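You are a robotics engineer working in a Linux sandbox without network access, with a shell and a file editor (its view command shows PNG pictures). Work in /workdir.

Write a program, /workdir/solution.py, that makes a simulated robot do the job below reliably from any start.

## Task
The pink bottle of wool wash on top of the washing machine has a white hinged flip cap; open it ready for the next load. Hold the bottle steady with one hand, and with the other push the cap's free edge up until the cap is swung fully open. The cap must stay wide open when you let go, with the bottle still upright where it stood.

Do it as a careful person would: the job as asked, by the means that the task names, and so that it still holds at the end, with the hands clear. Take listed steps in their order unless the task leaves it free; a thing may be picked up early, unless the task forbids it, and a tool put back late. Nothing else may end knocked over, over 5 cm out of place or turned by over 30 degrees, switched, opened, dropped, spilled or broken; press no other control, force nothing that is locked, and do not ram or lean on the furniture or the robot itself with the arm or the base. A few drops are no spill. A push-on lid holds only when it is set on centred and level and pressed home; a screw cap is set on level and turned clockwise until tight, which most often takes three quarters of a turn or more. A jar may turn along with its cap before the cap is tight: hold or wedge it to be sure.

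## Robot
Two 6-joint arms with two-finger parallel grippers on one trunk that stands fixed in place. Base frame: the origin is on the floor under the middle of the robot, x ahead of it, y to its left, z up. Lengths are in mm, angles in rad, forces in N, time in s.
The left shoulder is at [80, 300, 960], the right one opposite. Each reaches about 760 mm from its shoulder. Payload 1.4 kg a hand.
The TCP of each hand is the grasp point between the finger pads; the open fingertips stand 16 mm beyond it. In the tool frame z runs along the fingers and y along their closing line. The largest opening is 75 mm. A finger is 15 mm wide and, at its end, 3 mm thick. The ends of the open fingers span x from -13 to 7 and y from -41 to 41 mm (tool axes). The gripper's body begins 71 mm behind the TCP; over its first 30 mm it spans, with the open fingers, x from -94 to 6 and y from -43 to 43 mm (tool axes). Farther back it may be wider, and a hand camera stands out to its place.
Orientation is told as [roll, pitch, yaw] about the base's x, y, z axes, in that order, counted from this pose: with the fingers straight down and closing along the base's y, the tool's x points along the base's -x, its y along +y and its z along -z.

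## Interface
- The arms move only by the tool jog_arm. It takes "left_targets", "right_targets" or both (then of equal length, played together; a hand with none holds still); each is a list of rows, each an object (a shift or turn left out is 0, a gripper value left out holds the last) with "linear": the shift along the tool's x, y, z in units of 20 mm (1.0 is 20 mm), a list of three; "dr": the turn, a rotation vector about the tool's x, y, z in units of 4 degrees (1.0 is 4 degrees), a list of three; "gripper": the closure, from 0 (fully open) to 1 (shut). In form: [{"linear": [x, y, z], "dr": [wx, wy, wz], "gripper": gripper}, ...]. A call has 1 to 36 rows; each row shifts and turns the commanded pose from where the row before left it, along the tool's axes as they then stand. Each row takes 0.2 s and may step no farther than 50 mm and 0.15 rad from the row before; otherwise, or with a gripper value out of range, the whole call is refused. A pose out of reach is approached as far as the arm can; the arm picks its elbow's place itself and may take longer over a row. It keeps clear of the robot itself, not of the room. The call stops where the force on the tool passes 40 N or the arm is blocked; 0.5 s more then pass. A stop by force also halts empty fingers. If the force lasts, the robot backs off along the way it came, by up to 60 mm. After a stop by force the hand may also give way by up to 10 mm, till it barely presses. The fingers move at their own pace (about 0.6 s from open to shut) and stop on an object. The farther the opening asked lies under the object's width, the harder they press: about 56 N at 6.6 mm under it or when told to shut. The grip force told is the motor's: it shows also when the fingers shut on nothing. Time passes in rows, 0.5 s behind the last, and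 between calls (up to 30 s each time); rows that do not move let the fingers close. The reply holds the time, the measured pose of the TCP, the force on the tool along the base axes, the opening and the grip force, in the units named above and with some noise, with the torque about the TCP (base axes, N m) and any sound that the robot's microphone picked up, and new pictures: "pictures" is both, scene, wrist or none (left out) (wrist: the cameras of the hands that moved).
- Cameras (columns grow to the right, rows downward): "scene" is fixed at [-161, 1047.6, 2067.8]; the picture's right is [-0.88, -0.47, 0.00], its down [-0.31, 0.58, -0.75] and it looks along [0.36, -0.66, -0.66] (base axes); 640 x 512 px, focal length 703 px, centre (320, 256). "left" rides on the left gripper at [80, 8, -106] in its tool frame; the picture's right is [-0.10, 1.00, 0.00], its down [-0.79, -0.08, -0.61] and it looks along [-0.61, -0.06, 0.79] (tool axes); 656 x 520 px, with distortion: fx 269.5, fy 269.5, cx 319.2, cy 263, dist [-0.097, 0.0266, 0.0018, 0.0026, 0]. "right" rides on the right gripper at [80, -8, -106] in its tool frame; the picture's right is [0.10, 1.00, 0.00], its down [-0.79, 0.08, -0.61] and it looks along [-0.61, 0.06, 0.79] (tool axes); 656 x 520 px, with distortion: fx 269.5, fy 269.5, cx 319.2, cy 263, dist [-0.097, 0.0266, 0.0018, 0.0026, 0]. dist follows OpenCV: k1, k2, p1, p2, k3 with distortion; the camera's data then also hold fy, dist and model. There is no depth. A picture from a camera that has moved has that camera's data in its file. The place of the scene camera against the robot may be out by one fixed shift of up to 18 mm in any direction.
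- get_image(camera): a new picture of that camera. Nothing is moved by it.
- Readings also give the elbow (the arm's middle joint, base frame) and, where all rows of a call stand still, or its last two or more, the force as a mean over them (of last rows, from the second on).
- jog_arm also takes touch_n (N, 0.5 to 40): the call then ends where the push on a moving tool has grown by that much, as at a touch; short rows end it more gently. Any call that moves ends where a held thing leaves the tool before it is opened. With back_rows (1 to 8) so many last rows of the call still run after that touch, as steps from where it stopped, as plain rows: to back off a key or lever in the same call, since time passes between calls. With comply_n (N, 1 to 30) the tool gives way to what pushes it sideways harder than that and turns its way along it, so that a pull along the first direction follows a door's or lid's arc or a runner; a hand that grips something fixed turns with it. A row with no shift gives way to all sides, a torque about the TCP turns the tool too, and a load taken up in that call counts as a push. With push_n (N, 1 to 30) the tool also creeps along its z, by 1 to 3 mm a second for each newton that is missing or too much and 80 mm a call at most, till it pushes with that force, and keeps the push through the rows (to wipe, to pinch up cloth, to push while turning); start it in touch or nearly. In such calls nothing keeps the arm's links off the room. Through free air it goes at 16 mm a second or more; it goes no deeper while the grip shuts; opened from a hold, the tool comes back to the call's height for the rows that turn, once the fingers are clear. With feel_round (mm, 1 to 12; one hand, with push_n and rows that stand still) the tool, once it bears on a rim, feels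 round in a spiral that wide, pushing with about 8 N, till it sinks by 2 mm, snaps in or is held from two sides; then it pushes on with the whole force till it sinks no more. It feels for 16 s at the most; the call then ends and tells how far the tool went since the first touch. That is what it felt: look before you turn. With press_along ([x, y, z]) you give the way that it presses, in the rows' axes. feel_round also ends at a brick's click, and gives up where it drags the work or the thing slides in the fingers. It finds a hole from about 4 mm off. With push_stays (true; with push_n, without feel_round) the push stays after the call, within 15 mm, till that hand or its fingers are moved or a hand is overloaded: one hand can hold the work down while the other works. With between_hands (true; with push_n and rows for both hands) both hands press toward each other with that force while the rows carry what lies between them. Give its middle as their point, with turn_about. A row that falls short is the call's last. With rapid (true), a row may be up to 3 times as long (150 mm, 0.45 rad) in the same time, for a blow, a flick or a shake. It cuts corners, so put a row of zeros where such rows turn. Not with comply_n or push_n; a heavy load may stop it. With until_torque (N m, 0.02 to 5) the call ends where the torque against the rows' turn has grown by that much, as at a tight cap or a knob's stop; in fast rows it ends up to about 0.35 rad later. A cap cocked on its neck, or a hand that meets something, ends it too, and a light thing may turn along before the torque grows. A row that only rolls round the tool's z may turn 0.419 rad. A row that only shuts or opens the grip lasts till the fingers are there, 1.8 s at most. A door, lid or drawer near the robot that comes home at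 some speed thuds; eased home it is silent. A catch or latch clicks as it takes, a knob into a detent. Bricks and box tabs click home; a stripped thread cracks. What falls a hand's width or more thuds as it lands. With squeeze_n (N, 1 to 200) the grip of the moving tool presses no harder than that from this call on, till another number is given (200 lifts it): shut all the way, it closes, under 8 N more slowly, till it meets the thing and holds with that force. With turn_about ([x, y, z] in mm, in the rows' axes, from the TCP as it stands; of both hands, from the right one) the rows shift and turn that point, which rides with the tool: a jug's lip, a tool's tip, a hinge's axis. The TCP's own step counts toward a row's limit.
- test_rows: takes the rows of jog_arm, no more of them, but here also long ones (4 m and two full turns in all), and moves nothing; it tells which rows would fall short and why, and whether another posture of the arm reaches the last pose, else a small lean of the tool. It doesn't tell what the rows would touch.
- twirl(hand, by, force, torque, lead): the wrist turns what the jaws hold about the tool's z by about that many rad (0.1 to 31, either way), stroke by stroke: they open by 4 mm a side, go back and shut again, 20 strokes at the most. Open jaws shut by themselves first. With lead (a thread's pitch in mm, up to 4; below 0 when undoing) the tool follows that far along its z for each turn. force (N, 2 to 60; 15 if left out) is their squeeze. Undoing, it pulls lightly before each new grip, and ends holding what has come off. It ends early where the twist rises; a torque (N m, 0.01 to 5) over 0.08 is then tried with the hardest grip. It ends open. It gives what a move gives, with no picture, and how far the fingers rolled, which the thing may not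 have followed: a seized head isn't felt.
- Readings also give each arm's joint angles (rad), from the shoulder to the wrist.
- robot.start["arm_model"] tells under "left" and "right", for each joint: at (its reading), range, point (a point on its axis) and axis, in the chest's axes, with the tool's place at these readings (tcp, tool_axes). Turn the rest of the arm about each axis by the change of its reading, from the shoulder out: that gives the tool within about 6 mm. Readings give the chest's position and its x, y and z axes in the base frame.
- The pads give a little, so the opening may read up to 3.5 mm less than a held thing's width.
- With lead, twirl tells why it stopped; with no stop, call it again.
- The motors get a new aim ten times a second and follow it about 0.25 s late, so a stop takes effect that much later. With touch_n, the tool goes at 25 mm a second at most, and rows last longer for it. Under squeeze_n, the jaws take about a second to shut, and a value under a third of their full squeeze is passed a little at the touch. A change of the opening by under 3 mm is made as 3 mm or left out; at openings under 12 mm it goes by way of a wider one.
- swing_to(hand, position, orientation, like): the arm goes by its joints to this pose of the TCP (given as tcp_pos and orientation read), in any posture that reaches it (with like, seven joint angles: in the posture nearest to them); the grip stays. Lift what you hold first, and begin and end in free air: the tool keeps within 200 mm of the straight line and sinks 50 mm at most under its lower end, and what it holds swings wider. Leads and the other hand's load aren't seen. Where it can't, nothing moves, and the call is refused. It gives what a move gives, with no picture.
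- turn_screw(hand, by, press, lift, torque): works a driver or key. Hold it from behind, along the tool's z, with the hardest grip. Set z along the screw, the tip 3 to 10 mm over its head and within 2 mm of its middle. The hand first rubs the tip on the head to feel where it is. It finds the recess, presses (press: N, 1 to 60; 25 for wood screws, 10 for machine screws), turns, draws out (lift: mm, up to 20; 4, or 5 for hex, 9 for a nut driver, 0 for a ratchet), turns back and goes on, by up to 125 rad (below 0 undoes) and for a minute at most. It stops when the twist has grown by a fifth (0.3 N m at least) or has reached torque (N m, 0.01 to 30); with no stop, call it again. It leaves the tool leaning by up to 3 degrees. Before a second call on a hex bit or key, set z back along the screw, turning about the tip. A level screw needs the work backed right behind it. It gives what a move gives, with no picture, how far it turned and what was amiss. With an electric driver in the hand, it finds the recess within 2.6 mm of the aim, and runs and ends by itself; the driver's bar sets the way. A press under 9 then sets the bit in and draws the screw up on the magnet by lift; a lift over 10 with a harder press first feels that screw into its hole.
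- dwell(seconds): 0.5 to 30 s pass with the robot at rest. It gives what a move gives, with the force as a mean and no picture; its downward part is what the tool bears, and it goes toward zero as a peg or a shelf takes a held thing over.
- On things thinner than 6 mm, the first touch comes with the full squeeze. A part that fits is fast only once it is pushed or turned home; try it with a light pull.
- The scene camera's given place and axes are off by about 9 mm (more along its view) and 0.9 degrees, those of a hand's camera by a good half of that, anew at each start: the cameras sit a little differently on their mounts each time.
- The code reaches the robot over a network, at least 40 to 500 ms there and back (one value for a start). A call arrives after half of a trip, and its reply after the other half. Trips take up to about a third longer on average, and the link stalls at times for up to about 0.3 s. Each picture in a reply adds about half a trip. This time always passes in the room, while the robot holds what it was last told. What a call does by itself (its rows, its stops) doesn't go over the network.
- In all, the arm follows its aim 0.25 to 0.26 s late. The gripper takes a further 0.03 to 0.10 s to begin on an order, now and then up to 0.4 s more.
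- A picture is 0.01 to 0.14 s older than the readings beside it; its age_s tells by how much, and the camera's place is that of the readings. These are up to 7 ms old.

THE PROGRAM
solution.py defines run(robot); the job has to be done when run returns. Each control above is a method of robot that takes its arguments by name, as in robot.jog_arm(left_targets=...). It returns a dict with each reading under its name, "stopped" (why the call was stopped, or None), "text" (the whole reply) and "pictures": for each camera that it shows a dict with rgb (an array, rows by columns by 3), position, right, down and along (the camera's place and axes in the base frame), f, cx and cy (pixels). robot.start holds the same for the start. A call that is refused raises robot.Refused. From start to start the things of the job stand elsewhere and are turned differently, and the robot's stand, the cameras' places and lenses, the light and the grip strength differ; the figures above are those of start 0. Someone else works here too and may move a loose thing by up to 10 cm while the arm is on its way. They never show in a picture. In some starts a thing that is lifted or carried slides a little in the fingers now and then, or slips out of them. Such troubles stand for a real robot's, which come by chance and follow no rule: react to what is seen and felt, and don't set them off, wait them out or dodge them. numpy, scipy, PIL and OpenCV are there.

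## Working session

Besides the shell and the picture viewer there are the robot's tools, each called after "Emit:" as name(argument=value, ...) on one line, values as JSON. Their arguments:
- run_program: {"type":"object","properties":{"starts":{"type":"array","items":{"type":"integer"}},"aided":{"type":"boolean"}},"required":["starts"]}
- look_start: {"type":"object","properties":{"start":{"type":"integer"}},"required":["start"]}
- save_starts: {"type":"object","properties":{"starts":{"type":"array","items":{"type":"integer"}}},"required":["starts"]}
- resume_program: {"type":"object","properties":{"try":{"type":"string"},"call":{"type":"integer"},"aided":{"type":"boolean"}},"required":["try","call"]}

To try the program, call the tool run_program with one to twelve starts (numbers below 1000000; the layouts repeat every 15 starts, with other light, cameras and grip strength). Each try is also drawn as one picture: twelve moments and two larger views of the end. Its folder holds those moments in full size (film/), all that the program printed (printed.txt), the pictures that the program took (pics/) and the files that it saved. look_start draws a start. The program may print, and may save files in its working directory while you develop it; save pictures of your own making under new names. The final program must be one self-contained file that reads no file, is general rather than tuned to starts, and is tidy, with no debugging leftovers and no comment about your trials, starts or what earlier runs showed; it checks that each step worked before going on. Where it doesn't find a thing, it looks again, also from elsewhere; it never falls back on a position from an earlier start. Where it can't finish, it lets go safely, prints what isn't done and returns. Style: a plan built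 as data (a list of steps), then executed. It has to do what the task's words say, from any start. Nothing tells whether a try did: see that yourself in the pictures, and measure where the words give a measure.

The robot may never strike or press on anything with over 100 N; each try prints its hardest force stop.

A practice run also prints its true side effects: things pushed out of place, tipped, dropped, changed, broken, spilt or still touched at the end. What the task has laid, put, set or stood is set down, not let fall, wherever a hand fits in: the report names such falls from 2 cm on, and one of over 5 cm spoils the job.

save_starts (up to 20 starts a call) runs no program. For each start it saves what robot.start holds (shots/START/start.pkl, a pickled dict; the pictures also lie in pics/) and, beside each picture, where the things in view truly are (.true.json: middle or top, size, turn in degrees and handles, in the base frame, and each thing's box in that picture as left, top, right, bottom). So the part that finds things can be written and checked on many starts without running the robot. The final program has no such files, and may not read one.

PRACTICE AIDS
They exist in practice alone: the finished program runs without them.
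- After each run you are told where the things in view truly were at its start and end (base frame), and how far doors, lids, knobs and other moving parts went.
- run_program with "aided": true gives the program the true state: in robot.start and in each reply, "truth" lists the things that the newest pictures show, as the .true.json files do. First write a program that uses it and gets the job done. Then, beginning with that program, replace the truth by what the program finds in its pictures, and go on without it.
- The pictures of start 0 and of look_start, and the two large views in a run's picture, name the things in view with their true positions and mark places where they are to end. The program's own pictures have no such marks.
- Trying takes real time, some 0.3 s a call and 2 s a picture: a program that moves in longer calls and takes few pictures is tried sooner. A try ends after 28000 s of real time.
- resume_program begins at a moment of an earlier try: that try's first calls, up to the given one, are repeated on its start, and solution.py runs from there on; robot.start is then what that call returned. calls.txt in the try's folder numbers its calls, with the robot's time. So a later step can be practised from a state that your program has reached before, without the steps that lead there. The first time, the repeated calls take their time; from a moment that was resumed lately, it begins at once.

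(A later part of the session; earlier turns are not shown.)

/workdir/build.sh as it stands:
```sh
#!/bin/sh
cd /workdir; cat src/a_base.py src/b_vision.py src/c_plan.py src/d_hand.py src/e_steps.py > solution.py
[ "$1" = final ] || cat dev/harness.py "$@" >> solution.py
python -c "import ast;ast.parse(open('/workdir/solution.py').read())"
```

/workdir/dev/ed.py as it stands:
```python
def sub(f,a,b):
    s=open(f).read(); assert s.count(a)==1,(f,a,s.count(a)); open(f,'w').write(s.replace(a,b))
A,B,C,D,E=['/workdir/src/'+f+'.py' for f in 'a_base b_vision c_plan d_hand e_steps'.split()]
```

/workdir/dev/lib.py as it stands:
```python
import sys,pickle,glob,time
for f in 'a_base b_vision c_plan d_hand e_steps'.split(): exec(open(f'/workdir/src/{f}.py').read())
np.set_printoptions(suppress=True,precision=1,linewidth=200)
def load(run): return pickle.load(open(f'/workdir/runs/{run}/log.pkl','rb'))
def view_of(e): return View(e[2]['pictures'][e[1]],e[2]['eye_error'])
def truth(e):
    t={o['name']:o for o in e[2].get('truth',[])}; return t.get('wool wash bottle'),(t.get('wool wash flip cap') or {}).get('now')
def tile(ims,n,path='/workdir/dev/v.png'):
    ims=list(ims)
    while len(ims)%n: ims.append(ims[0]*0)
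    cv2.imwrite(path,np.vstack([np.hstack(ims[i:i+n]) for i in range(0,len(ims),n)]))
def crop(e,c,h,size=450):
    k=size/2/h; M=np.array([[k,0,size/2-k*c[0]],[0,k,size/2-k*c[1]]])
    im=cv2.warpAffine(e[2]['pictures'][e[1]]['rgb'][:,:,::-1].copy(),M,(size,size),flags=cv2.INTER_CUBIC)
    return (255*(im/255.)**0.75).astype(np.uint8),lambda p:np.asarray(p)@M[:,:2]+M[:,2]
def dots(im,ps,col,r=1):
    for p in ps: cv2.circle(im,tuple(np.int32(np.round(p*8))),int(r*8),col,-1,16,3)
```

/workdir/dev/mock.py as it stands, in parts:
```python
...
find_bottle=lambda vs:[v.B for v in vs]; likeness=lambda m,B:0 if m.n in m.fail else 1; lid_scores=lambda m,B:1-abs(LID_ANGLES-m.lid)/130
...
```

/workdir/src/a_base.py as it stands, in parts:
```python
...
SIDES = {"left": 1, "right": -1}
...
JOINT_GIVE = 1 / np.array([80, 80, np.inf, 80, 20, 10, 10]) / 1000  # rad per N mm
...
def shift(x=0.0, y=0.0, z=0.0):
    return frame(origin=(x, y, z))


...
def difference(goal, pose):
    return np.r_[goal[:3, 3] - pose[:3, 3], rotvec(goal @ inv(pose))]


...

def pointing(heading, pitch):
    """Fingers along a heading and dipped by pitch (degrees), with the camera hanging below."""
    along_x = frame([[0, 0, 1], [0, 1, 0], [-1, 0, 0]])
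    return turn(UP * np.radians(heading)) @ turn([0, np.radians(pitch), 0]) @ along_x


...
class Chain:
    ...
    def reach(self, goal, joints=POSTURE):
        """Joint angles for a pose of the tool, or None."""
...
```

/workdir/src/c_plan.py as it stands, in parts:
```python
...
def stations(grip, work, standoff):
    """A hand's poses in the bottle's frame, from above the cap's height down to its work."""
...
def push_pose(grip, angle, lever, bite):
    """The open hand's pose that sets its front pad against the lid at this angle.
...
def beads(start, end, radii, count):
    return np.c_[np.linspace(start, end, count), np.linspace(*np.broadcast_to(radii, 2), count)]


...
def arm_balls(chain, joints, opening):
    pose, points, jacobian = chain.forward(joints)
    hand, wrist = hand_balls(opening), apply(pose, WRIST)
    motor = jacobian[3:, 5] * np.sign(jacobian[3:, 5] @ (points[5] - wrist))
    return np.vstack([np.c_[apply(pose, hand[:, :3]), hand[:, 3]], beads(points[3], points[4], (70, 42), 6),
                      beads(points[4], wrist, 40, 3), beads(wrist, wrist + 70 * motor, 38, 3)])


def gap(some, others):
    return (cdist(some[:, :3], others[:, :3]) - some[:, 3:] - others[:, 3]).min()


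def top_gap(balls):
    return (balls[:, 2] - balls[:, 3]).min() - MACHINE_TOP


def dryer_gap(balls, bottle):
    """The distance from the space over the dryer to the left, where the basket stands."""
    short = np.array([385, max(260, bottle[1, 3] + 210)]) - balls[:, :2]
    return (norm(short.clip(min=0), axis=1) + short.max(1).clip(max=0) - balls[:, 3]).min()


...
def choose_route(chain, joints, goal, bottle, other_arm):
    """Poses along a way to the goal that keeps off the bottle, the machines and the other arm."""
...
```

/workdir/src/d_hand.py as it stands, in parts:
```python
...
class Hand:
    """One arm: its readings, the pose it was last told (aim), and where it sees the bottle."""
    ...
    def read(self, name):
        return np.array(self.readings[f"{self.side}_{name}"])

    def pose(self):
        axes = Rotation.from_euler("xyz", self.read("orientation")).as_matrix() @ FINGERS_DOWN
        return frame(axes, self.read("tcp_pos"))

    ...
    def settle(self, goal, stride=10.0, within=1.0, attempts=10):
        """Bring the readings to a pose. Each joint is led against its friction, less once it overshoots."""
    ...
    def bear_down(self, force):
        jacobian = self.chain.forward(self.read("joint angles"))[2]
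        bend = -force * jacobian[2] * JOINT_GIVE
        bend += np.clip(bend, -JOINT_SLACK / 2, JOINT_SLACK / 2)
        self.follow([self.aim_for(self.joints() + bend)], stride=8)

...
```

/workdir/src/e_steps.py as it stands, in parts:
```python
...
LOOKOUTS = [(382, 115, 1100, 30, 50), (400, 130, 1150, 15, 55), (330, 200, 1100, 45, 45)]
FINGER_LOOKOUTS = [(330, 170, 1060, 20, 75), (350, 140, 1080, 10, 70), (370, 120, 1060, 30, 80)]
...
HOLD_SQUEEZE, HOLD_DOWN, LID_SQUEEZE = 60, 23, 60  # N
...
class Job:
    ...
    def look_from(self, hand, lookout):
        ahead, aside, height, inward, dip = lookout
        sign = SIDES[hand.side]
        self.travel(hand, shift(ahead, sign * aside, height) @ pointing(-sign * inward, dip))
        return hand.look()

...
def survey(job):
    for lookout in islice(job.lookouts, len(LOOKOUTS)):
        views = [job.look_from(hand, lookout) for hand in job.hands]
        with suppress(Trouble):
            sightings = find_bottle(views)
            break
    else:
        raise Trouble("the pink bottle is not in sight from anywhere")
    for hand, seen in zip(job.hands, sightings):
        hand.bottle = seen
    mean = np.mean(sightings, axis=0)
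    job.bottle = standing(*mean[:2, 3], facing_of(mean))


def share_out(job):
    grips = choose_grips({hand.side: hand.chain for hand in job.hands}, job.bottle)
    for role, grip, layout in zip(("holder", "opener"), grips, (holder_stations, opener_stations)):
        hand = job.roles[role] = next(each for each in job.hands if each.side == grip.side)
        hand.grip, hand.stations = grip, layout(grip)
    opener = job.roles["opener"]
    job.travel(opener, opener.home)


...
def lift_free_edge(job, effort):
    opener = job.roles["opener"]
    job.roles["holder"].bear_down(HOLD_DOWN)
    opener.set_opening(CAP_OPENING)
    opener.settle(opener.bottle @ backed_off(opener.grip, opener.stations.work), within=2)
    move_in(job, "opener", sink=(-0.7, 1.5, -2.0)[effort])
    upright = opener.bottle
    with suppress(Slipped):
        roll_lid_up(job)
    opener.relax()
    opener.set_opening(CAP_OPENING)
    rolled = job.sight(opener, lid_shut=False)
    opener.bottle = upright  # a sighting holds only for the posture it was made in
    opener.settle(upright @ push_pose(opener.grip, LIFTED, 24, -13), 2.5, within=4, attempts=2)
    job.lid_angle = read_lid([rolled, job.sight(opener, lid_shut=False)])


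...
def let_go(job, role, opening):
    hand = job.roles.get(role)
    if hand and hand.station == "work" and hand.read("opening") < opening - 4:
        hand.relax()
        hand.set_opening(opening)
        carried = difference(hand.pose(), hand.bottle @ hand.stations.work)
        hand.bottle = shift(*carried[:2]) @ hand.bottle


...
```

```bash
cd /workdir && python - <<'EOF'
exec(open('dev/ed.py').read())
sub(A,'''def pointing(''','''def level_shift(start, end):
    return shift(*(end - start)[:2, 3])


def pointing(''')
sub(E,'''        carried = difference(hand.pose(), hand.bottle @ hand.stations.work)
        hand.bottle = shift(*carried[:2]) @ hand.bottle
''','''        hand.bottle = level_shift(hand.bottle @ hand.stations.work, hand.pose()) @ hand.bottle
''')
sub(E,'''    opener = job.roles["opener"]
    job.roles["holder"].bear_down(HOLD_DOWN)
''','''    holder, opener = job.roles["holder"], job.roles["opener"]
    holder.bear_down(HOLD_DOWN)
''')
sub(E,'''    upright = opener.bottle
    with suppress''','''    upright, held = opener.bottle, holder.pose()
    with suppress''')
sub(E,'''    opener.bottle = upright  # a sighting holds only for the posture it was made in
    opener.settle(upright @ push_pose(''','''    # A sighting holds only for the posture it was made in, and the hand now turns back.
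    opener.bottle = level_shift(held, holder.pose()) @ upright
    opener.settle(opener.bottle @ push_pose(''')
sub(E,'''        views = [job.look_from(hand, lookout) for hand in job.hands]
        with suppress(Trouble):
            sightings = find_bottle(views)
''','''        with suppress(Trouble):
            sightings = find_bottle([job.look_from(hand, lookout) for hand in job.hands])
''')
EOF
./build.sh; python dev/mock.py 2 11:20 8:9:20 1:3:6:9; sed -n '/^def survey/,/^def let_go/p' src/e_steps.py
```

```text
2 calls 67 sights 26 gap 7 unreach 0 home [0, 0] OK 
11:20 calls 80 sights 30 gap 9 unreach 0 home [0, 0] Could not push the cap's free edge up until it is fully open. OK 
8:9:20 calls 101 sights 30 gap 13 unreach 0 home [0, 0] Could not push the cap's free edge up until it is fully open. Could not push the cap's free edge up until it is fully open. OK 
1:3:6:9 calls 117 sights 35 gap 9 unreach 0 home [0, 0] Could not bring the holding hand beside the bottle. Could not bring the holding hand beside the bottle. Could not bring the holding hand beside the bottle. OK 
def survey(job):
    for lookout in islice(job.lookouts, len(LOOKOUTS)):
        with suppress(Trouble):
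            sightings = find_bottle([job.look_from(hand, lookout) for hand in job.hands])
            break
    else:
        raise Trouble("the pink bottle is not in sight from anywhere")
    for hand, seen in zip(job.hands, sightings):
        hand.bottle = seen
    mean = np.mean(sightings, axis=0)
    job.bottle = standing(*mean[:2, 3], facing_of(mean))


def share_out(job):
    grips = choose_grips({hand.side: hand.chain for hand in job.hands}, job.bottle)
    for role, grip, layout in zip(("holder", "opener"), grips, (holder_stations, opener_stations)):
        hand = job.roles[role] = next(each for each in job.hands if each.side == grip.side)
        hand.grip, hand.stations = grip, layout(grip)
    opener = job.roles["opener"]
    job.travel(opener, opener.home)


def come_beside(job, role):
    hand = job.roles[role]
    job.travel(hand, job.bottle @ hand.stations.above)
    hand.station = "above"
    sightings = [job.sight(hand, DOUBT_FAR)]
    for hand.station, doubt in (("before", DOUBT_FAR), ("beside", DOUBT_NEAR)):
        hand.settle(hand.bottle @ getattr(hand.stations, hand.station), 16, within=3)
        sightings.append(job.sight(hand, doubt))
    if role == "opener":
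        job.lid_angle = read_lid(sightings)


def move_in(job, role, sink=0.0):
    """Go the last bit, and correct until the hand's camera has it in its place."""
    hand = job.roles[role]
    _, at_first = job.sight(hand)
    hand.station, place = "work", shift(z=-sink) @ hand.stations.work
    for _ in range(4):
        hand.settle(hand.bottle @ place, 8)
        job.sight(hand)
        if distance(hand.bottle, at_first, FIT_PIVOT) > 12:
            raise Trouble(f"the bottle moves as the {hand.side} hand comes in")
        miss = distance(hand.pose(), hand.bottle @ place)
        if miss < 1.8:
            break
    if miss > 5:
        raise Trouble(f"the {hand.side} hand stays {miss:.0f} mm from its place")


def hold_bottle(job):
    if not 38 < job.roles["holder"].squeeze(HOLD_SQUEEZE) < 68:
        raise Trouble("the fingers did not close on the bottle")


def roll_lid_up(job):
    """With a pad on the free edge and one behind the hinge, turn the hand about the hinge.

    The catch tips the bottle along with its lid, so the hand pulls against that as it goes.
    """
    opener = job.roles["opener"]
    if not 27 < opener.squeeze(LID_SQUEEZE) < 36:
        raise Slipped("the pads did not meet the lid's rim")
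    upright, start, pull = opener.bottle, inv(opener.bottle) @ opener.pose(), 0.0
    for angle in (0, 4, 8, 12, 16, 20, 24, 29, 35, LIFTED):
        opener.follow([upright @ shift(x=pull) @ swing(angle) @ start], stride=3)
        job.sight(opener, lid_shut=False)
        lean = -np.degrees(rotvec(inv(upright) @ opener.bottle)[1])
        if abs(lean) > MOST_LEAN:
            opener.follow([upright @ start], stride=3)
            raise Slipped("the bottle tips along with its lid")
        pull = np.clip(0.6 * pull + 4 * lean, 0, MOST_PULL)


def lift_free_edge(job, effort):
    holder, opener = job.roles["holder"], job.roles["opener"]
    holder.bear_down(HOLD_DOWN)
    opener.set_opening(CAP_OPENING)
    opener.settle(opener.bottle @ backed_off(opener.grip, opener.stations.work), within=2)
    move_in(job, "opener", sink=(-0.7, 1.5, -2.0)[effort])
    upright, held = opener.bottle, holder.pose()
    with suppress(Slipped):
        roll_lid_up(job)
    opener.relax()
    opener.set_opening(CAP_OPENING)
    rolled = job.sight(opener, lid_shut=False)
    # A sighting holds only for the posture it was made in, and the hand now turns back.
    opener.bottle = level_shift(held, holder.pose()) @ upright
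    opener.settle(opener.bottle @ push_pose(opener.grip, LIFTED, 24, -13), 2.5, within=4, attempts=2)
    job.lid_angle = read_lid([rolled, job.sight(opener, lid_shut=False)])


def push_wide_open(job, effort):
    opener = job.roles["opener"]
    path = push_path(opener.grip, min(job.lid_angle, 105), 3 + 2.5 * effort)
    if opener.station != "work":
        opener.set_opening(CAP_OPENING)
        opener.settle(opener.bottle @ backed_off(opener.grip, path[0]), within=2)
        opener.station = "work"
        job.sight(opener)
    for pose in path:
        opener.settle(opener.bottle @ pose, 5, within=2, attempts=3)
    for pose in (OFF_LID @ path[-1], backed_off(opener.grip, OFF_LID @ path[-1])):
        opener.settle(opener.bottle @ pose, 8, within=3)
    close_by = job.sight(opener)
    leave_cap(job)
    angle = read_lid([close_by, job.sight(opener, DOUBT_FAR)])
    if angle < job.lid_angle - 15:
        raise Trouble("the cap looks less open than before the push")
    job.lid_angle = angle


def swing_lid_open(job):
    """Make whichever stroke the lid's angle calls for; one that falls short is varied and made again."""
    made = Counter()
    while job.lid_angle < OPEN_ENOUGH:
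        stroke = lift_free_edge if job.lid_angle < UNLATCHED else push_wide_open
        if made[stroke] == 3:
            raise Trouble(f"the cap stays at {job.lid_angle:.0f} degrees")
        stroke(job, made[stroke])
        made[stroke] += 1


def let_go(job, role, opening):
```

```bash
cd /workdir && grep -B8 -A1 "no clear" runs/041_start161/trace.txt | cut -c1-100; cat > dev/t_routes.py <<'EOF'
exec(open('/workdir/dev/lib.py').read())
LAY=[(605,-130),(450,-133),(454,-35),(595,47),(536,-68),(500,-103),(479,18),(491,-84),(433,116),(585,-73),(614,119),(464,81),(516,133),(591,-23),(470,22)]
st=pickle.load(open('/workdir/shots/0/start.pkl','rb')); H={d:Hand(None,d,st) for d in SIDES}
def P(d,l): s=SIDES[d]; return H[d].home if l is None else shift(l[0],s*l[1],l[2])@pointing(-s*l[3],l[4])
N=dict(h=None,**{f'f{i}':l for i,l in enumerate(FINGER_LOOKOUTS)},**{f'L{i}':l for i,l in enumerate(LOOKOUTS)})
cols=np.vstack([beads([x,y,850],[x,y,1000],32,6) for x,y in LAY])
for a,b in [p.split('>') for p in 'h>f0 f0>f1 f1>f2 f0>L0 f2>L0 L0>L1 L1>L2 L2>L0 h>L0 h>L1 h>L2'.split()]:
    out=[]
    for d,o,oo in (('left','right',a),('right','left',b)):
        ch=H[d].chain; other=arm_balls(H[o].chain,H[o].chain.reach(P(o,N[oo])),75); q=ch.reach(P(d,N[a]))
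        try: way=choose_route(ch,q,P(d,N[b]),shift(1e4),other)
        except Trouble as e: out.append(str(e)); continue
        r=[]
        for T in way: q=ch.reach(T,q); bl=arm_balls(ch,q,75); r.append((gap(bl,cols),gap(bl,other),dryer_gap(bl,shift(y=0)),top_gap(bl)))
        out.append(np.min(r,0).round())
    print(a,b,*out)
EOF
python dev/t_routes.py
```

```text
  settle left t125 [-0.4  0.5 -1.1] [ 0.1  0.3 -0. ]
  settle right t133 [-0.1 -0.9 -3.5] [-0.2  0.6  0.2]
  settle right t135 [ 0.2  0.8 -1.9] [-0.1 -0.1  0. ]
  settle right t137 [0.8 0.4 2.2] [ 0.4 -0.2 -0.1]
  settle left t139 [ 0.1 -0.2  1.6] [-0.2  0.1 -0.1]
raise both hands call 99
check the cameras against the fingertips call 102
find the bottle call 102
  TROUBLE there is no clear way for the hand
raise both hands call 104
h f0 [ 84. 272.  -6. 178.] [ 94. 171. 346. 178.]
f0 f1 [ 74. 155.  43. 198.] [ 85. 131. 325. 198.]Traceback (most recent call last):
  File "/workdir/dev/t_routes.py", line 10, in <module>
    ch=H[d].chain; other=arm_balls(H[o].chain,H[o].chain.reach(P(o,N[oo])),75); q=ch.reach(P(d,N[a]))
                         ~~~~~~~~~^^^^^^^^^^^^^^^^^^^^^^^^^^^^^^^^^^^^^^^^^^^^
  File "<string>", line 86, in arm_balls
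  File "<string>", line 128, in forward
TypeError: unsupported operand type(s) for -: 'NoneType' and 'float'
```

```bash
cd /workdir && python - <<'EOF'
s=open('dev/t_routes.py').read()
s=s.replace("cols=np","for a in sys.argv[1:]: k,v=a.split('='); N[k]=eval(v)\nfor k,l in N.items():\n    print(k,l,[None if (q:=H[d].chain.reach(P(d,l))) is None else np.degrees(np.minimum(q-H[d].chain.low,H[d].chain.high-q)[JOINT_GIVE>0].min()).round().item() for d in SIDES],end='; ')\nprint()\ncols=np")
s=s.replace("    out=[]\n","    out=[]\n    if any(H[d].chain.reach(P(d,N[k])) is None for d in SIDES for k in (a,b)): continue\n")
open('dev/t_routes.py','w').write(s)
EOF
python dev/t_routes.py; python dev/t_routes.py f2=370,150,1060,35,68 | grep f2
```

```text
h None [3.0, 3.0]; f0 (330, 170, 1060, 20, 75) [8.0, 8.0]; f1 (350, 140, 1080, 10, 70) [7.0, 7.0]; f2 (370, 120, 1060, 30, 80) [None, None]; L0 (382, 115, 1100, 30, 50) [31.0, 31.0]; L1 (400, 130, 1150, 15, 55) [8.0, 8.0]; L2 (330, 200, 1100, 45, 45) [29.0, 29.0]; 
h f0 [ 84. 272.  -6. 178.] [ 94. 171. 346. 178.]
f0 f1 [ 74. 155.  43. 198.] [ 85. 131. 325. 198.]
f0 L0 [ 59. 141.  43. 197.] [ 61.  89. 305. 197.]
L0 L1 [ 68.  90.  57. 243.] [ 69. 110. 305. 243.]
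L1 L2 [119. 127.  16. 237.] [112. 226. 325. 237.]
L2 L0 [ 62. 196.  23. 236.] [ 64.  89. 305. 236.]
h L0 [ 62. 240.  -2. 187.] [ 63.  89. 305. 175.]
h L1 [ 83. 261. -21. 182.] [ 91. 116. 318. 182.]
h L2 [119. 337.  -8. 185.] [116. 278. 407. 174.]
h None [3.0, 3.0]; f0 (330, 170, 1060, 20, 75) [8.0, 8.0]; f1 (350, 140, 1080, 10, 70) [7.0, 7.0]; f2 (370, 150, 1060, 35, 68) [15.0, 15.0]; L0 (382, 115, 1100, 30, 50) [31.0, 31.0]; L1 (400, 130, 1150, 15, 55) [8.0, 8.0]; L2 (330, 200, 1100, 45, 45) [29.0, 29.0]; 
f1 f2 [ 52. 128.  41. 194.] [ 50. 125. 322. 194.]
f2 L0 [ 50. 117.  47. 202.] [ 49.  89. 305. 202.]
```

```bash
cd /workdir && python dev/t_routes.py f2=355,170,1070,35,68 | grep '^f[12] ' ; python - <<'EOF'
exec(open('dev/ed.py').read())
sub(E,'(370, 120, 1060, 30, 80)','(355, 170, 1070, 35, 68)')
EOF
./build.sh; python dev/mock.py 2 8; tail -3 solution.py | cut -c1-100
```

```text
f1 f2 [ 75. 133.  26. 204.] [ 76. 152. 327. 204.]
f2 L0 [ 60. 133.  33. 208.] [ 61.  89. 305. 208.]
2 calls 67 sights 26 gap 7 unreach 0 home [0, 0] OK 
8 calls 70 sights 26 gap 12 unreach 0 home [0, 0] OK 
            if h and h.station == 'work': note('  holder moved', (h.pose() - p)[:3, 3] @ h.bottle[:3
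    return g
PLAN[:] = [(n, traced(n, f), *a) for n, f, *a in PLAN]
```

Emit:
run_program(starts=[165,174,178,179,2004,3013,40017,51238,77770,123459,500003,999999], aided=false)

```text
start 165: the program ran to its end; ended at 173 s after 127 calls; force stops 0; side effects: none; picture: runs/042_start165/film.png
truly, at the start (base frame, mm): wool wash bottle middle [605.0, -130.0, 927.0], turned -116.0 degrees; wool wash flip cap middle [605.0, -130.0, 1007.0], turned to -0.0 degrees (shut 0.0, open 130.0); detergent tablet middle [430.0, -270.0, 858.0], turned 80.0 degrees; detergent tablet middle [510.0, -260.0, 858.0], turned 105.0 degrees; tumble dryer start button middle [324.0, 345.0, 760.0], slid to -0.0 (shut 0.0, open 2.0); washing machine start button middle [344.0, -295.0, 760.0], slid to -0.0 (shut 0.0, open 2.0); washing machine power button middle [344.0, -190.0, 760.0], slid to -0.0 (shut 0.0, open 2.0); tumble dryer power button middle [324.0, 450.0, 760.0], slid to -0.0 (shut 0.0, open 2.0); laundry token middle [620.0, -270.0, 852.0], turned 120.0 degrees; washing machine soap drawer middle [427.0, 146.0, 770.0], slid to 0.0 (shut 0.0, open 200.0); washing machine program dial middle [336.0, -35.0, 776.0], turned to 0.0 degrees (shut 0.0, open 315.0); tumble dryer program dial middle [316.0, 605.0, 776.0], turned to 0.0 degrees (shut 0.0, open 315.0); token tin lid middle [748.0, -250.0, 888.0], turned to -0.0 degrees (shut 0.0, open 100.0); token tin middle [750.0, -250.0, 867.0], turned -95.0 degrees; laundry basket middle [580.0, 600.0, 985.0], turned -90.0 degrees
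truly, at the end (base frame, mm): wool wash bottle middle [608.0, -132.0, 927.0], turned -114.0 degrees; wool wash flip cap middle [634.0, -144.0, 1015.0], turned to 130.0 degrees (shut 0.0, open 130.0); detergent tablet middle [430.0, -270.0, 858.0], turned 80.0 degrees; washing machine start button middle [344.0, -295.0, 760.0], slid to -0.0 (shut 0.0, open 2.0); detergent tablet middle [510.0, -260.0, 858.0], turned 105.0 degrees; washing machine power button middle [344.0, -190.0, 760.0], slid to -0.0 (shut 0.0, open 2.0); washing machine soap drawer middle [427.0, 146.0, 770.0], slid to 0.0 (shut 0.0, open 200.0); washing machine program dial middle [336.0, -35.0, 776.0], turned to 0.0 degrees (shut 0.0, open 315.0); laundry token middle [620.0, -270.0, 852.0], turned 120.0 degrees; tumble dryer program dial middle [316.0, 605.0, 776.0], turned to 0.0 degrees (shut 0.0, open 315.0)
truly, parts that move: wool wash flip cap turns from 0 (shut) to 130 (open) degrees: -0 at the start, -0 to 130 on the way, 130 at the end; tumble dryer start button slides from 0 (shut) to 2 (open) mm: -0 at the start, -0 to -0 on the way, -0 at the end; washing machine start button slides from 0 (shut) to 2 (open) mm: -0 at the start, -0 to -0 on the way, -0 at the end; washing machine power button slides from 0 (shut) to 2 (open) mm: -0 at the start, -0 to -0 on the way, -0 at the end; tumble dryer power button slides from 0 (shut) to 2 (open) mm: -0 at the start, -0 to -0 on the way, -0 at the end; washing machine soap drawer slides from 0 (shut) to 200 (open) mm: 0 at the start, 0 to 0 on the way, 0 at the end; washing machine program dial turns from 0 (shut) to 315 (open) degrees: 0 at the start, 0 to 0 on the way, 0 at the end; tumble dryer program dial turns from 0 (shut) to 315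 (open) degrees: 0 at the start, 0 to 0 on the way, 0 at the end
The cap is wide open and the bottle stands upright.

start 174: the program ran to its end; ended at 174 s after 114 calls; force stops 0; side effects: none; picture: runs/042_start174/film.png
truly, at the start (base frame, mm): wool wash bottle middle [585.0, -73.0, 927.0], turned -116.0 degrees; wool wash flip cap middle [585.0, -73.0, 1007.0], turned to -0.0 degrees (shut 0.0, open 130.0); detergent tablet middle [480.0, -320.0, 858.0], turned 80.0 degrees; washing machine start button middle [394.0, -345.0, 760.0], slid to -0.0 (shut 0.0, open 2.0); washing machine power button middle [394.0, -240.0, 760.0], slid to -0.0 (shut 0.0, open 2.0); tumble dryer start button middle [374.0, 295.0, 760.0], slid to -0.0 (shut 0.0, open 2.0); detergent tablet middle [560.0, -310.0, 858.0], turned 105.0 degrees; tumble dryer power button middle [374.0, 400.0, 760.0], slid to -0.0 (shut 0.0, open 2.0); washing machine program dial middle [386.0, -85.0, 776.0], turned to 0.0 degrees (shut 0.0, open 315.0); laundry token middle [670.0, -320.0, 852.0], turned 120.0 degrees; tumble dryer program dial middle [366.0, 555.0, 776.0], turned to 0.0 degrees (shut 0.0, open 315.0); washing machine soap drawer middle [477.0, 96.0, 770.0], slid to 0.0 (shut 0.0, open 200.0); token tin lid middle [798.0, -300.0, 888.0], turned to -0.0 degrees (shut 0.0, open 100.0); token tin middle [800.0, -300.0, 867.0], turned -95.0 degrees; laundry basket middle [630.0, 550.0, 985.0], turned -90.0 degrees
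truly, at the end (base frame, mm): wool wash bottle middle [587.0, -75.0, 927.0], turned -114.0 degrees; wool wash flip cap middle [613.0, -86.0, 1015.0], turned to 130.0 degrees (shut 0.0, open 130.0); detergent tablet middle [480.0, -320.0, 858.0], turned 80.0 degrees; tumble dryer start button middle [374.0, 295.0, 760.0], slid to -0.0 (shut 0.0, open 2.0); washing machine power button middle [394.0, -240.0, 760.0], slid to -0.0 (shut 0.0, open 2.0); washing machine start button middle [394.0, -345.0, 760.0], slid to -0.0 (shut 0.0, open 2.0); washing machine program dial middle [386.0, -85.0, 776.0], turned to 0.0 degrees (shut 0.0, open 315.0); detergent tablet middle [560.0, -310.0, 858.0], turned 105.0 degrees; washing machine soap drawer middle [477.0, 96.0, 770.0], slid to 0.0 (shut 0.0, open 200.0); laundry token middle [670.0, -320.0, 852.0], turned 120.0 degrees
truly, parts that move: wool wash flip cap turns from 0 (shut) to 130 (open) degrees: -0 at the start, -0 to 130 on the way, 130 at the end; washing machine start button slides from 0 (shut) to 2 (open) mm: -0 at the start, -0 to -0 on the way, -0 at the end; washing machine power button slides from 0 (shut) to 2 (open) mm: -0 at the start, -0 to -0 on the way, -0 at the end; tumble dryer start button slides from 0 (shut) to 2 (open) mm: -0 at the start, -0 to -0 on the way, -0 at the end; tumble dryer power button slides from 0 (shut) to 2 (open) mm: -0 at the start, -0 to -0 on the way, -0 at the end; washing machine program dial turns from 0 (shut) to 315 (open) degrees: 0 at the start, 0 to 0 on the way, 0 at the end; tumble dryer program dial turns from 0 (shut) to 315 (open) degrees: 0 at the start, 0 to 0 on the way, 0 at the end; washing machine soap drawer slides from 0 (shut) to 200 (open)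 mm: 0 at the start, 0 to 0 on the way, 0 at the end
The cap is wide open and the bottle stands upright.

start 178: the program ran to its end; ended at 165 s after 117 calls; force stops 0; side effects: none; picture: runs/042_start178/film.png
truly, at the start (base frame, mm): wool wash bottle middle [591.0, -23.0, 927.0], turned -152.0 degrees; wool wash flip cap middle [591.0, -23.0, 1007.0], turned to -0.0 degrees (shut 0.0, open 130.0); detergent tablet middle [430.0, -270.0, 858.0], turned 80.0 degrees; detergent tablet middle [510.0, -260.0, 858.0], turned 105.0 degrees; tumble dryer start button middle [324.0, 345.0, 760.0], slid to -0.0 (shut 0.0, open 2.0); washing machine start button middle [344.0, -295.0, 760.0], slid to -0.0 (shut 0.0, open 2.0); washing machine power button middle [344.0, -190.0, 760.0], slid to -0.0 (shut 0.0, open 2.0); tumble dryer power button middle [324.0, 450.0, 760.0], slid to -0.0 (shut 0.0, open 2.0); washing machine soap drawer middle [427.0, 146.0, 770.0], slid to 0.0 (shut 0.0, open 200.0); laundry token middle [620.0, -270.0, 852.0], turned 120.0 degrees; washing machine program dial middle [336.0, -35.0, 776.0], turned to 0.0 degrees (shut 0.0, open 315.0); tumble dryer program dial middle [316.0, 605.0, 776.0], turned to 0.0 degrees (shut 0.0, open 315.0); token tin lid middle [748.0, -250.0, 888.0], turned to -0.0 degrees (shut 0.0, open 100.0); token tin middle [750.0, -250.0, 867.0], turned -95.0 degrees; laundry basket middle [580.0, 600.0, 985.0], turned -90.0 degrees
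truly, at the end (base frame, mm): wool wash bottle middle [591.0, -23.0, 927.0], turned -152.0 degrees; wool wash flip cap middle [604.0, -48.0, 1015.0], turned to 130.0 degrees (shut 0.0, open 130.0); detergent tablet middle [430.0, -270.0, 858.0], turned 80.0 degrees; washing machine start button middle [344.0, -295.0, 760.0], slid to -0.0 (shut 0.0, open 2.0); washing machine power button middle [344.0, -190.0, 760.0], slid to -0.0 (shut 0.0, open 2.0); detergent tablet middle [510.0, -260.0, 858.0], turned 105.0 degrees; washing machine soap drawer middle [427.0, 146.0, 770.0], slid to 0.0 (shut 0.0, open 200.0); washing machine program dial middle [336.0, -35.0, 776.0], turned to 0.0 degrees (shut 0.0, open 315.0); laundry token middle [620.0, -270.0, 852.0], turned 120.0 degrees
truly, parts that move: wool wash flip cap turns from 0 (shut) to 130 (open) degrees: -0 at the start, -0 to 130 on the way, 130 at the end; tumble dryer start button slides from 0 (shut) to 2 (open) mm: -0 at the start, -0 to -0 on the way, -0 at the end; washing machine start button slides from 0 (shut) to 2 (open) mm: -0 at the start, -0 to -0 on the way, -0 at the end; washing machine power button slides from 0 (shut) to 2 (open) mm: -0 at the start, -0 to -0 on the way, -0 at the end; tumble dryer power button slides from 0 (shut) to 2 (open) mm: -0 at the start, -0 to -0 on the way, -0 at the end; washing machine soap drawer slides from 0 (shut) to 200 (open) mm: 0 at the start, 0 to 0 on the way, 0 at the end; washing machine program dial turns from 0 (shut) to 315 (open) degrees: 0 at the start, 0 to 0 on the way, 0 at the end; tumble dryer program dial turns from 0 (shut) to 315 (open) degrees: 0 at the start, 0 to 0 on the way, 0 at the end
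The cap is wide open and the bottle stands upright.

start 179: the program ran to its end; ended at 163 s after 123 calls; force stops 0; side effects: none; picture: runs/042_start179/film.png
truly, at the start (base frame, mm): wool wash bottle middle [470.0, 22.0, 927.0], turned -158.0 degrees; wool wash flip cap middle [470.0, 22.0, 1007.0], turned to -0.0 degrees (shut 0.0, open 130.0); detergent tablet middle [480.0, -270.0, 858.0], turned 80.0 degrees; washing machine start button middle [394.0, -295.0, 760.0], slid to -0.0 (shut 0.0, open 2.0); tumble dryer start button middle [374.0, 345.0, 760.0], slid to -0.0 (shut 0.0, open 2.0); washing machine power button middle [394.0, -190.0, 760.0], slid to -0.0 (shut 0.0, open 2.0); detergent tablet middle [560.0, -260.0, 858.0], turned 105.0 degrees; tumble dryer power button middle [374.0, 450.0, 760.0], slid to -0.0 (shut 0.0, open 2.0); washing machine soap drawer middle [477.0, 146.0, 770.0], slid to 0.0 (shut 0.0, open 200.0); laundry token middle [670.0, -270.0, 852.0], turned 120.0 degrees; washing machine program dial middle [386.0, -35.0, 776.0], turned to 0.0 degrees (shut 0.0, open 315.0); tumble dryer program dial middle [366.0, 605.0, 776.0], turned to 0.0 degrees (shut 0.0, open 315.0); token tin lid middle [798.0, -250.0, 888.0], turned to -0.0 degrees (shut 0.0, open 100.0); token tin middle [800.0, -250.0, 867.0], turned -95.0 degrees
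truly, at the end (base frame, mm): wool wash bottle middle [469.0, 24.0, 927.0], turned -157.0 degrees; wool wash flip cap middle [480.0, -2.0, 1015.0], turned to 130.0 degrees (shut 0.0, open 130.0); detergent tablet middle [480.0, -270.0, 858.0], turned 80.0 degrees; washing machine start button middle [394.0, -295.0, 760.0], slid to -0.0 (shut 0.0, open 2.0); washing machine power button middle [394.0, -190.0, 760.0], slid to -0.0 (shut 0.0, open 2.0); tumble dryer start button middle [374.0, 345.0, 760.0], slid to -0.0 (shut 0.0, open 2.0); detergent tablet middle [560.0, -260.0, 858.0], turned 105.0 degrees; washing machine soap drawer middle [477.0, 146.0, 770.0], slid to 0.0 (shut 0.0, open 200.0); washing machine program dial middle [386.0, -35.0, 776.0], turned to 0.0 degrees (shut 0.0, open 315.0); laundry token middle [670.0, -270.0, 852.0], turned 120.0 degrees
truly, parts that move: wool wash flip cap turns from 0 (shut) to 130 (open) degrees: -0 at the start, -0 to 130 on the way, 130 at the end; washing machine start button slides from 0 (shut) to 2 (open) mm: -0 at the start, -0 to -0 on the way, -0 at the end; tumble dryer start button slides from 0 (shut) to 2 (open) mm: -0 at the start, -0 to -0 on the way, -0 at the end; washing machine power button slides from 0 (shut) to 2 (open) mm: -0 at the start, -0 to -0 on the way, -0 at the end; tumble dryer power button slides from 0 (shut) to 2 (open) mm: -0 at the start, -0 to -0 on the way, -0 at the end; washing machine soap drawer slides from 0 (shut) to 200 (open) mm: 0 at the start, 0 to 0 on the way, 0 at the end; washing machine program dial turns from 0 (shut) to 315 (open) degrees: 0 at the start, 0 to 0 on the way, 0 at the end; tumble dryer program dial turns from 0 (shut) to 315 (open) degrees: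 0 at the start, 0 to 0 on the way, 0 at the end
The cap is wide open and the bottle stands upright.

start 2004: the program ran to its end; ended at 134 s after 103 calls; force stops 0; side effects: none; picture: runs/042_start2004/film.png
truly, at the start (base frame, mm): wool wash bottle middle [585.0, -73.0, 927.0], turned -116.0 degrees; wool wash flip cap middle [585.0, -73.0, 1007.0], turned to -0.0 degrees (shut 0.0, open 130.0); detergent tablet middle [480.0, -320.0, 858.0], turned 80.0 degrees; washing machine start button middle [394.0, -345.0, 760.0], slid to -0.0 (shut 0.0, open 2.0); washing machine power button middle [394.0, -240.0, 760.0], slid to -0.0 (shut 0.0, open 2.0); tumble dryer start button middle [374.0, 295.0, 760.0], slid to -0.0 (shut 0.0, open 2.0); detergent tablet middle [560.0, -310.0, 858.0], turned 105.0 degrees; tumble dryer power button middle [374.0, 400.0, 760.0], slid to -0.0 (shut 0.0, open 2.0); washing machine program dial middle [386.0, -85.0, 776.0], turned to 0.0 degrees (shut 0.0, open 315.0); laundry token middle [670.0, -320.0, 852.0], turned 120.0 degrees; tumble dryer program dial middle [366.0, 555.0, 776.0], turned to 0.0 degrees (shut 0.0, open 315.0); washing machine soap drawer middle [477.0, 96.0, 770.0], slid to 0.0 (shut 0.0, open 200.0); token tin lid middle [798.0, -300.0, 888.0], turned to -0.0 degrees (shut 0.0, open 100.0); token tin middle [800.0, -300.0, 867.0], turned -95.0 degrees; laundry basket middle [630.0, 550.0, 985.0], turned -90.0 degrees
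truly, at the end (base frame, mm): wool wash bottle middle [586.0, -73.0, 927.0], turned -114.0 degrees; wool wash flip cap middle [612.0, -85.0, 1015.0], turned to 130.0 degrees (shut 0.0, open 130.0); detergent tablet middle [480.0, -320.0, 858.0], turned 80.0 degrees; tumble dryer start button middle [374.0, 295.0, 760.0], slid to -0.0 (shut 0.0, open 2.0); washing machine power button middle [394.0, -240.0, 760.0], slid to -0.0 (shut 0.0, open 2.0); washing machine start button middle [394.0, -345.0, 760.0], slid to -0.0 (shut 0.0, open 2.0); washing machine program dial middle [386.0, -85.0, 776.0], turned to 0.0 degrees (shut 0.0, open 315.0); detergent tablet middle [560.0, -310.0, 858.0], turned 105.0 degrees; washing machine soap drawer middle [477.0, 96.0, 770.0], slid to 0.0 (shut 0.0, open 200.0); laundry token middle [670.0, -320.0, 852.0], turned 120.0 degrees
truly, parts that move: wool wash flip cap turns from 0 (shut) to 130 (open) degrees: -0 at the start, -0 to 130 on the way, 130 at the end; washing machine start button slides from 0 (shut) to 2 (open) mm: -0 at the start, -0 to -0 on the way, -0 at the end; washing machine power button slides from 0 (shut) to 2 (open) mm: -0 at the start, -0 to -0 on the way, -0 at the end; tumble dryer start button slides from 0 (shut) to 2 (open) mm: -0 at the start, -0 to -0 on the way, -0 at the end; tumble dryer power button slides from 0 (shut) to 2 (open) mm: -0 at the start, -0 to -0 on the way, -0 at the end; washing machine program dial turns from 0 (shut) to 315 (open) degrees: 0 at the start, 0 to 0 on the way, 0 at the end; tumble dryer program dial turns from 0 (shut) to 315 (open) degrees: 0 at the start, 0 to 0 on the way, 0 at the end; washing machine soap drawer slides from 0 (shut) to 200 (open)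 mm: 0 at the start, 0 to 0 on the way, 0 at the end
The cap is wide open and the bottle stands upright.

start 3013: the program ran to its end; ended at 137 s after 101 calls; force stops 0; side effects: none; picture: runs/042_start3013/film.png
truly, at the start (base frame, mm): wool wash bottle middle [591.0, -23.0, 927.0], turned -152.0 degrees; wool wash flip cap middle [591.0, -23.0, 1007.0], turned to -0.0 degrees (shut 0.0, open 130.0); detergent tablet middle [430.0, -270.0, 858.0], turned 80.0 degrees; detergent tablet middle [510.0, -260.0, 858.0], turned 105.0 degrees; washing machine start button middle [344.0, -295.0, 760.0], slid to -0.0 (shut 0.0, open 2.0); tumble dryer start button middle [324.0, 345.0, 760.0], slid to -0.0 (shut 0.0, open 2.0); washing machine power button middle [344.0, -190.0, 760.0], slid to -0.0 (shut 0.0, open 2.0); tumble dryer power button middle [324.0, 450.0, 760.0], slid to -0.0 (shut 0.0, open 2.0); washing machine soap drawer middle [427.0, 146.0, 770.0], slid to 0.0 (shut 0.0, open 200.0); laundry token middle [620.0, -270.0, 852.0], turned 120.0 degrees; washing machine program dial middle [336.0, -35.0, 776.0], turned to 0.0 degrees (shut 0.0, open 315.0); tumble dryer program dial middle [316.0, 605.0, 776.0], turned to 0.0 degrees (shut 0.0, open 315.0); token tin lid middle [748.0, -250.0, 888.0], turned to -0.0 degrees (shut 0.0, open 100.0); token tin middle [750.0, -250.0, 867.0], turned -95.0 degrees; laundry basket middle [580.0, 600.0, 985.0], turned -90.0 degrees
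truly, at the end (base frame, mm): wool wash bottle middle [590.0, -23.0, 927.0], turned -152.0 degrees; wool wash flip cap middle [603.0, -48.0, 1015.0], turned to 130.0 degrees (shut 0.0, open 130.0); detergent tablet middle [430.0, -270.0, 858.0], turned 80.0 degrees; washing machine start button middle [344.0, -295.0, 760.0], slid to -0.0 (shut 0.0, open 2.0); detergent tablet middle [510.0, -260.0, 858.0], turned 105.0 degrees; washing machine power button middle [344.0, -190.0, 760.0], slid to -0.0 (shut 0.0, open 2.0); washing machine soap drawer middle [427.0, 146.0, 770.0], slid to 0.0 (shut 0.0, open 200.0); washing machine program dial middle [336.0, -35.0, 776.0], turned to 0.0 degrees (shut 0.0, open 315.0); laundry token middle [620.0, -270.0, 852.0], turned 120.0 degrees
truly, parts that move: wool wash flip cap turns from 0 (shut) to 130 (open) degrees: -0 at the start, -0 to 130 on the way, 130 at the end; washing machine start button slides from 0 (shut) to 2 (open) mm: -0 at the start, -0 to -0 on the way, -0 at the end; tumble dryer start button slides from 0 (shut) to 2 (open) mm: -0 at the start, -0 to -0 on the way, -0 at the end; washing machine power button slides from 0 (shut) to 2 (open) mm: -0 at the start, -0 to -0 on the way, -0 at the end; tumble dryer power button slides from 0 (shut) to 2 (open) mm: -0 at the start, -0 to -0 on the way, -0 at the end; washing machine soap drawer slides from 0 (shut) to 200 (open) mm: 0 at the start, 0 to 0 on the way, 0 at the end; washing machine program dial turns from 0 (shut) to 315 (open) degrees: 0 at the start, 0 to 0 on the way, 0 at the end; tumble dryer program dial turns from 0 (shut) to 315 (open) degrees: 0 at the start, 0 to 0 on the way, 0 at the end
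The cap is wide open and the bottle stands upright.

start 40017: the program ran to its end; ended at 174 s after 109 calls; force stops 0; side effects: none; picture: runs/042_start40017/film.png
truly, at the start (base frame, mm): wool wash bottle middle [516.0, 133.0, 927.0], turned -72.0 degrees; wool wash flip cap middle [516.0, 133.0, 1007.0], turned to -0.0 degrees (shut 0.0, open 130.0); detergent tablet middle [480.0, -220.0, 858.0], turned 80.0 degrees; washing machine start button middle [394.0, -245.0, 760.0], slid to -0.0 (shut 0.0, open 2.0); tumble dryer start button middle [374.0, 395.0, 760.0], slid to -0.0 (shut 0.0, open 2.0); washing machine soap drawer middle [477.0, 196.0, 770.0], slid to 0.0 (shut 0.0, open 200.0); detergent tablet middle [560.0, -210.0, 858.0], turned 105.0 degrees; washing machine power button middle [394.0, -140.0, 760.0], slid to -0.0 (shut 0.0, open 2.0); tumble dryer power button middle [374.0, 500.0, 760.0], slid to -0.0 (shut 0.0, open 2.0); washing machine program dial middle [386.0, 15.0, 776.0], turned to 0.0 degrees (shut 0.0, open 315.0); tumble dryer program dial middle [366.0, 655.0, 776.0], turned to 0.0 degrees (shut 0.0, open 315.0); token tin lid middle [798.0, -200.0, 888.0], turned to -0.0 degrees (shut 0.0, open 100.0); token tin middle [800.0, -200.0, 867.0], turned -95.0 degrees; laundry basket middle [630.0, 650.0, 985.0], turned -90.0 degrees
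truly, at the end (base frame, mm): wool wash bottle middle [514.0, 133.0, 927.0], turned -72.0 degrees; wool wash flip cap middle [541.0, 142.0, 1015.0], turned to 130.0 degrees (shut 0.0, open 130.0); detergent tablet middle [480.0, -220.0, 858.0], turned 80.0 degrees; washing machine start button middle [394.0, -245.0, 760.0], slid to -0.0 (shut 0.0, open 2.0); washing machine power button middle [394.0, -140.0, 760.0], slid to -0.0 (shut 0.0, open 2.0); tumble dryer start button middle [374.0, 395.0, 760.0], slid to -0.0 (shut 0.0, open 2.0); detergent tablet middle [560.0, -210.0, 858.0], turned 105.0 degrees; washing machine soap drawer middle [477.0, 196.0, 770.0], slid to 0.0 (shut 0.0, open 200.0); washing machine program dial middle [386.0, 15.0, 776.0], turned to 0.0 degrees (shut 0.0, open 315.0); laundry token middle [670.0, -220.0, 852.0], turned 120.0 degrees
truly, parts that move: wool wash flip cap turns from 0 (shut) to 130 (open) degrees: -0 at the start, -0 to 130 on the way, 130 at the end; washing machine start button slides from 0 (shut) to 2 (open) mm: -0 at the start, -0 to -0 on the way, -0 at the end; tumble dryer start button slides from 0 (shut) to 2 (open) mm: -0 at the start, -0 to -0 on the way, -0 at the end; washing machine soap drawer slides from 0 (shut) to 200 (open) mm: 0 at the start, 0 to 0 on the way, 0 at the end; washing machine power button slides from 0 (shut) to 2 (open) mm: -0 at the start, -0 to -0 on the way, -0 at the end; tumble dryer power button slides from 0 (shut) to 2 (open) mm: -0 at the start, -0 to -0 on the way, -0 at the end; washing machine program dial turns from 0 (shut) to 315 (open) degrees: 0 at the start, 0 to 0 on the way, 0 at the end; tumble dryer program dial turns from 0 (shut) to 315 (open) degrees: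 0 at the start, 0 to 0 on the way, 0 at the end
The cap is wide open and the bottle stands upright.

start 51238: the program ran to its end; ended at 147 s after 112 calls; force stops 0; side effects: none; picture: runs/042_start51238/film.png
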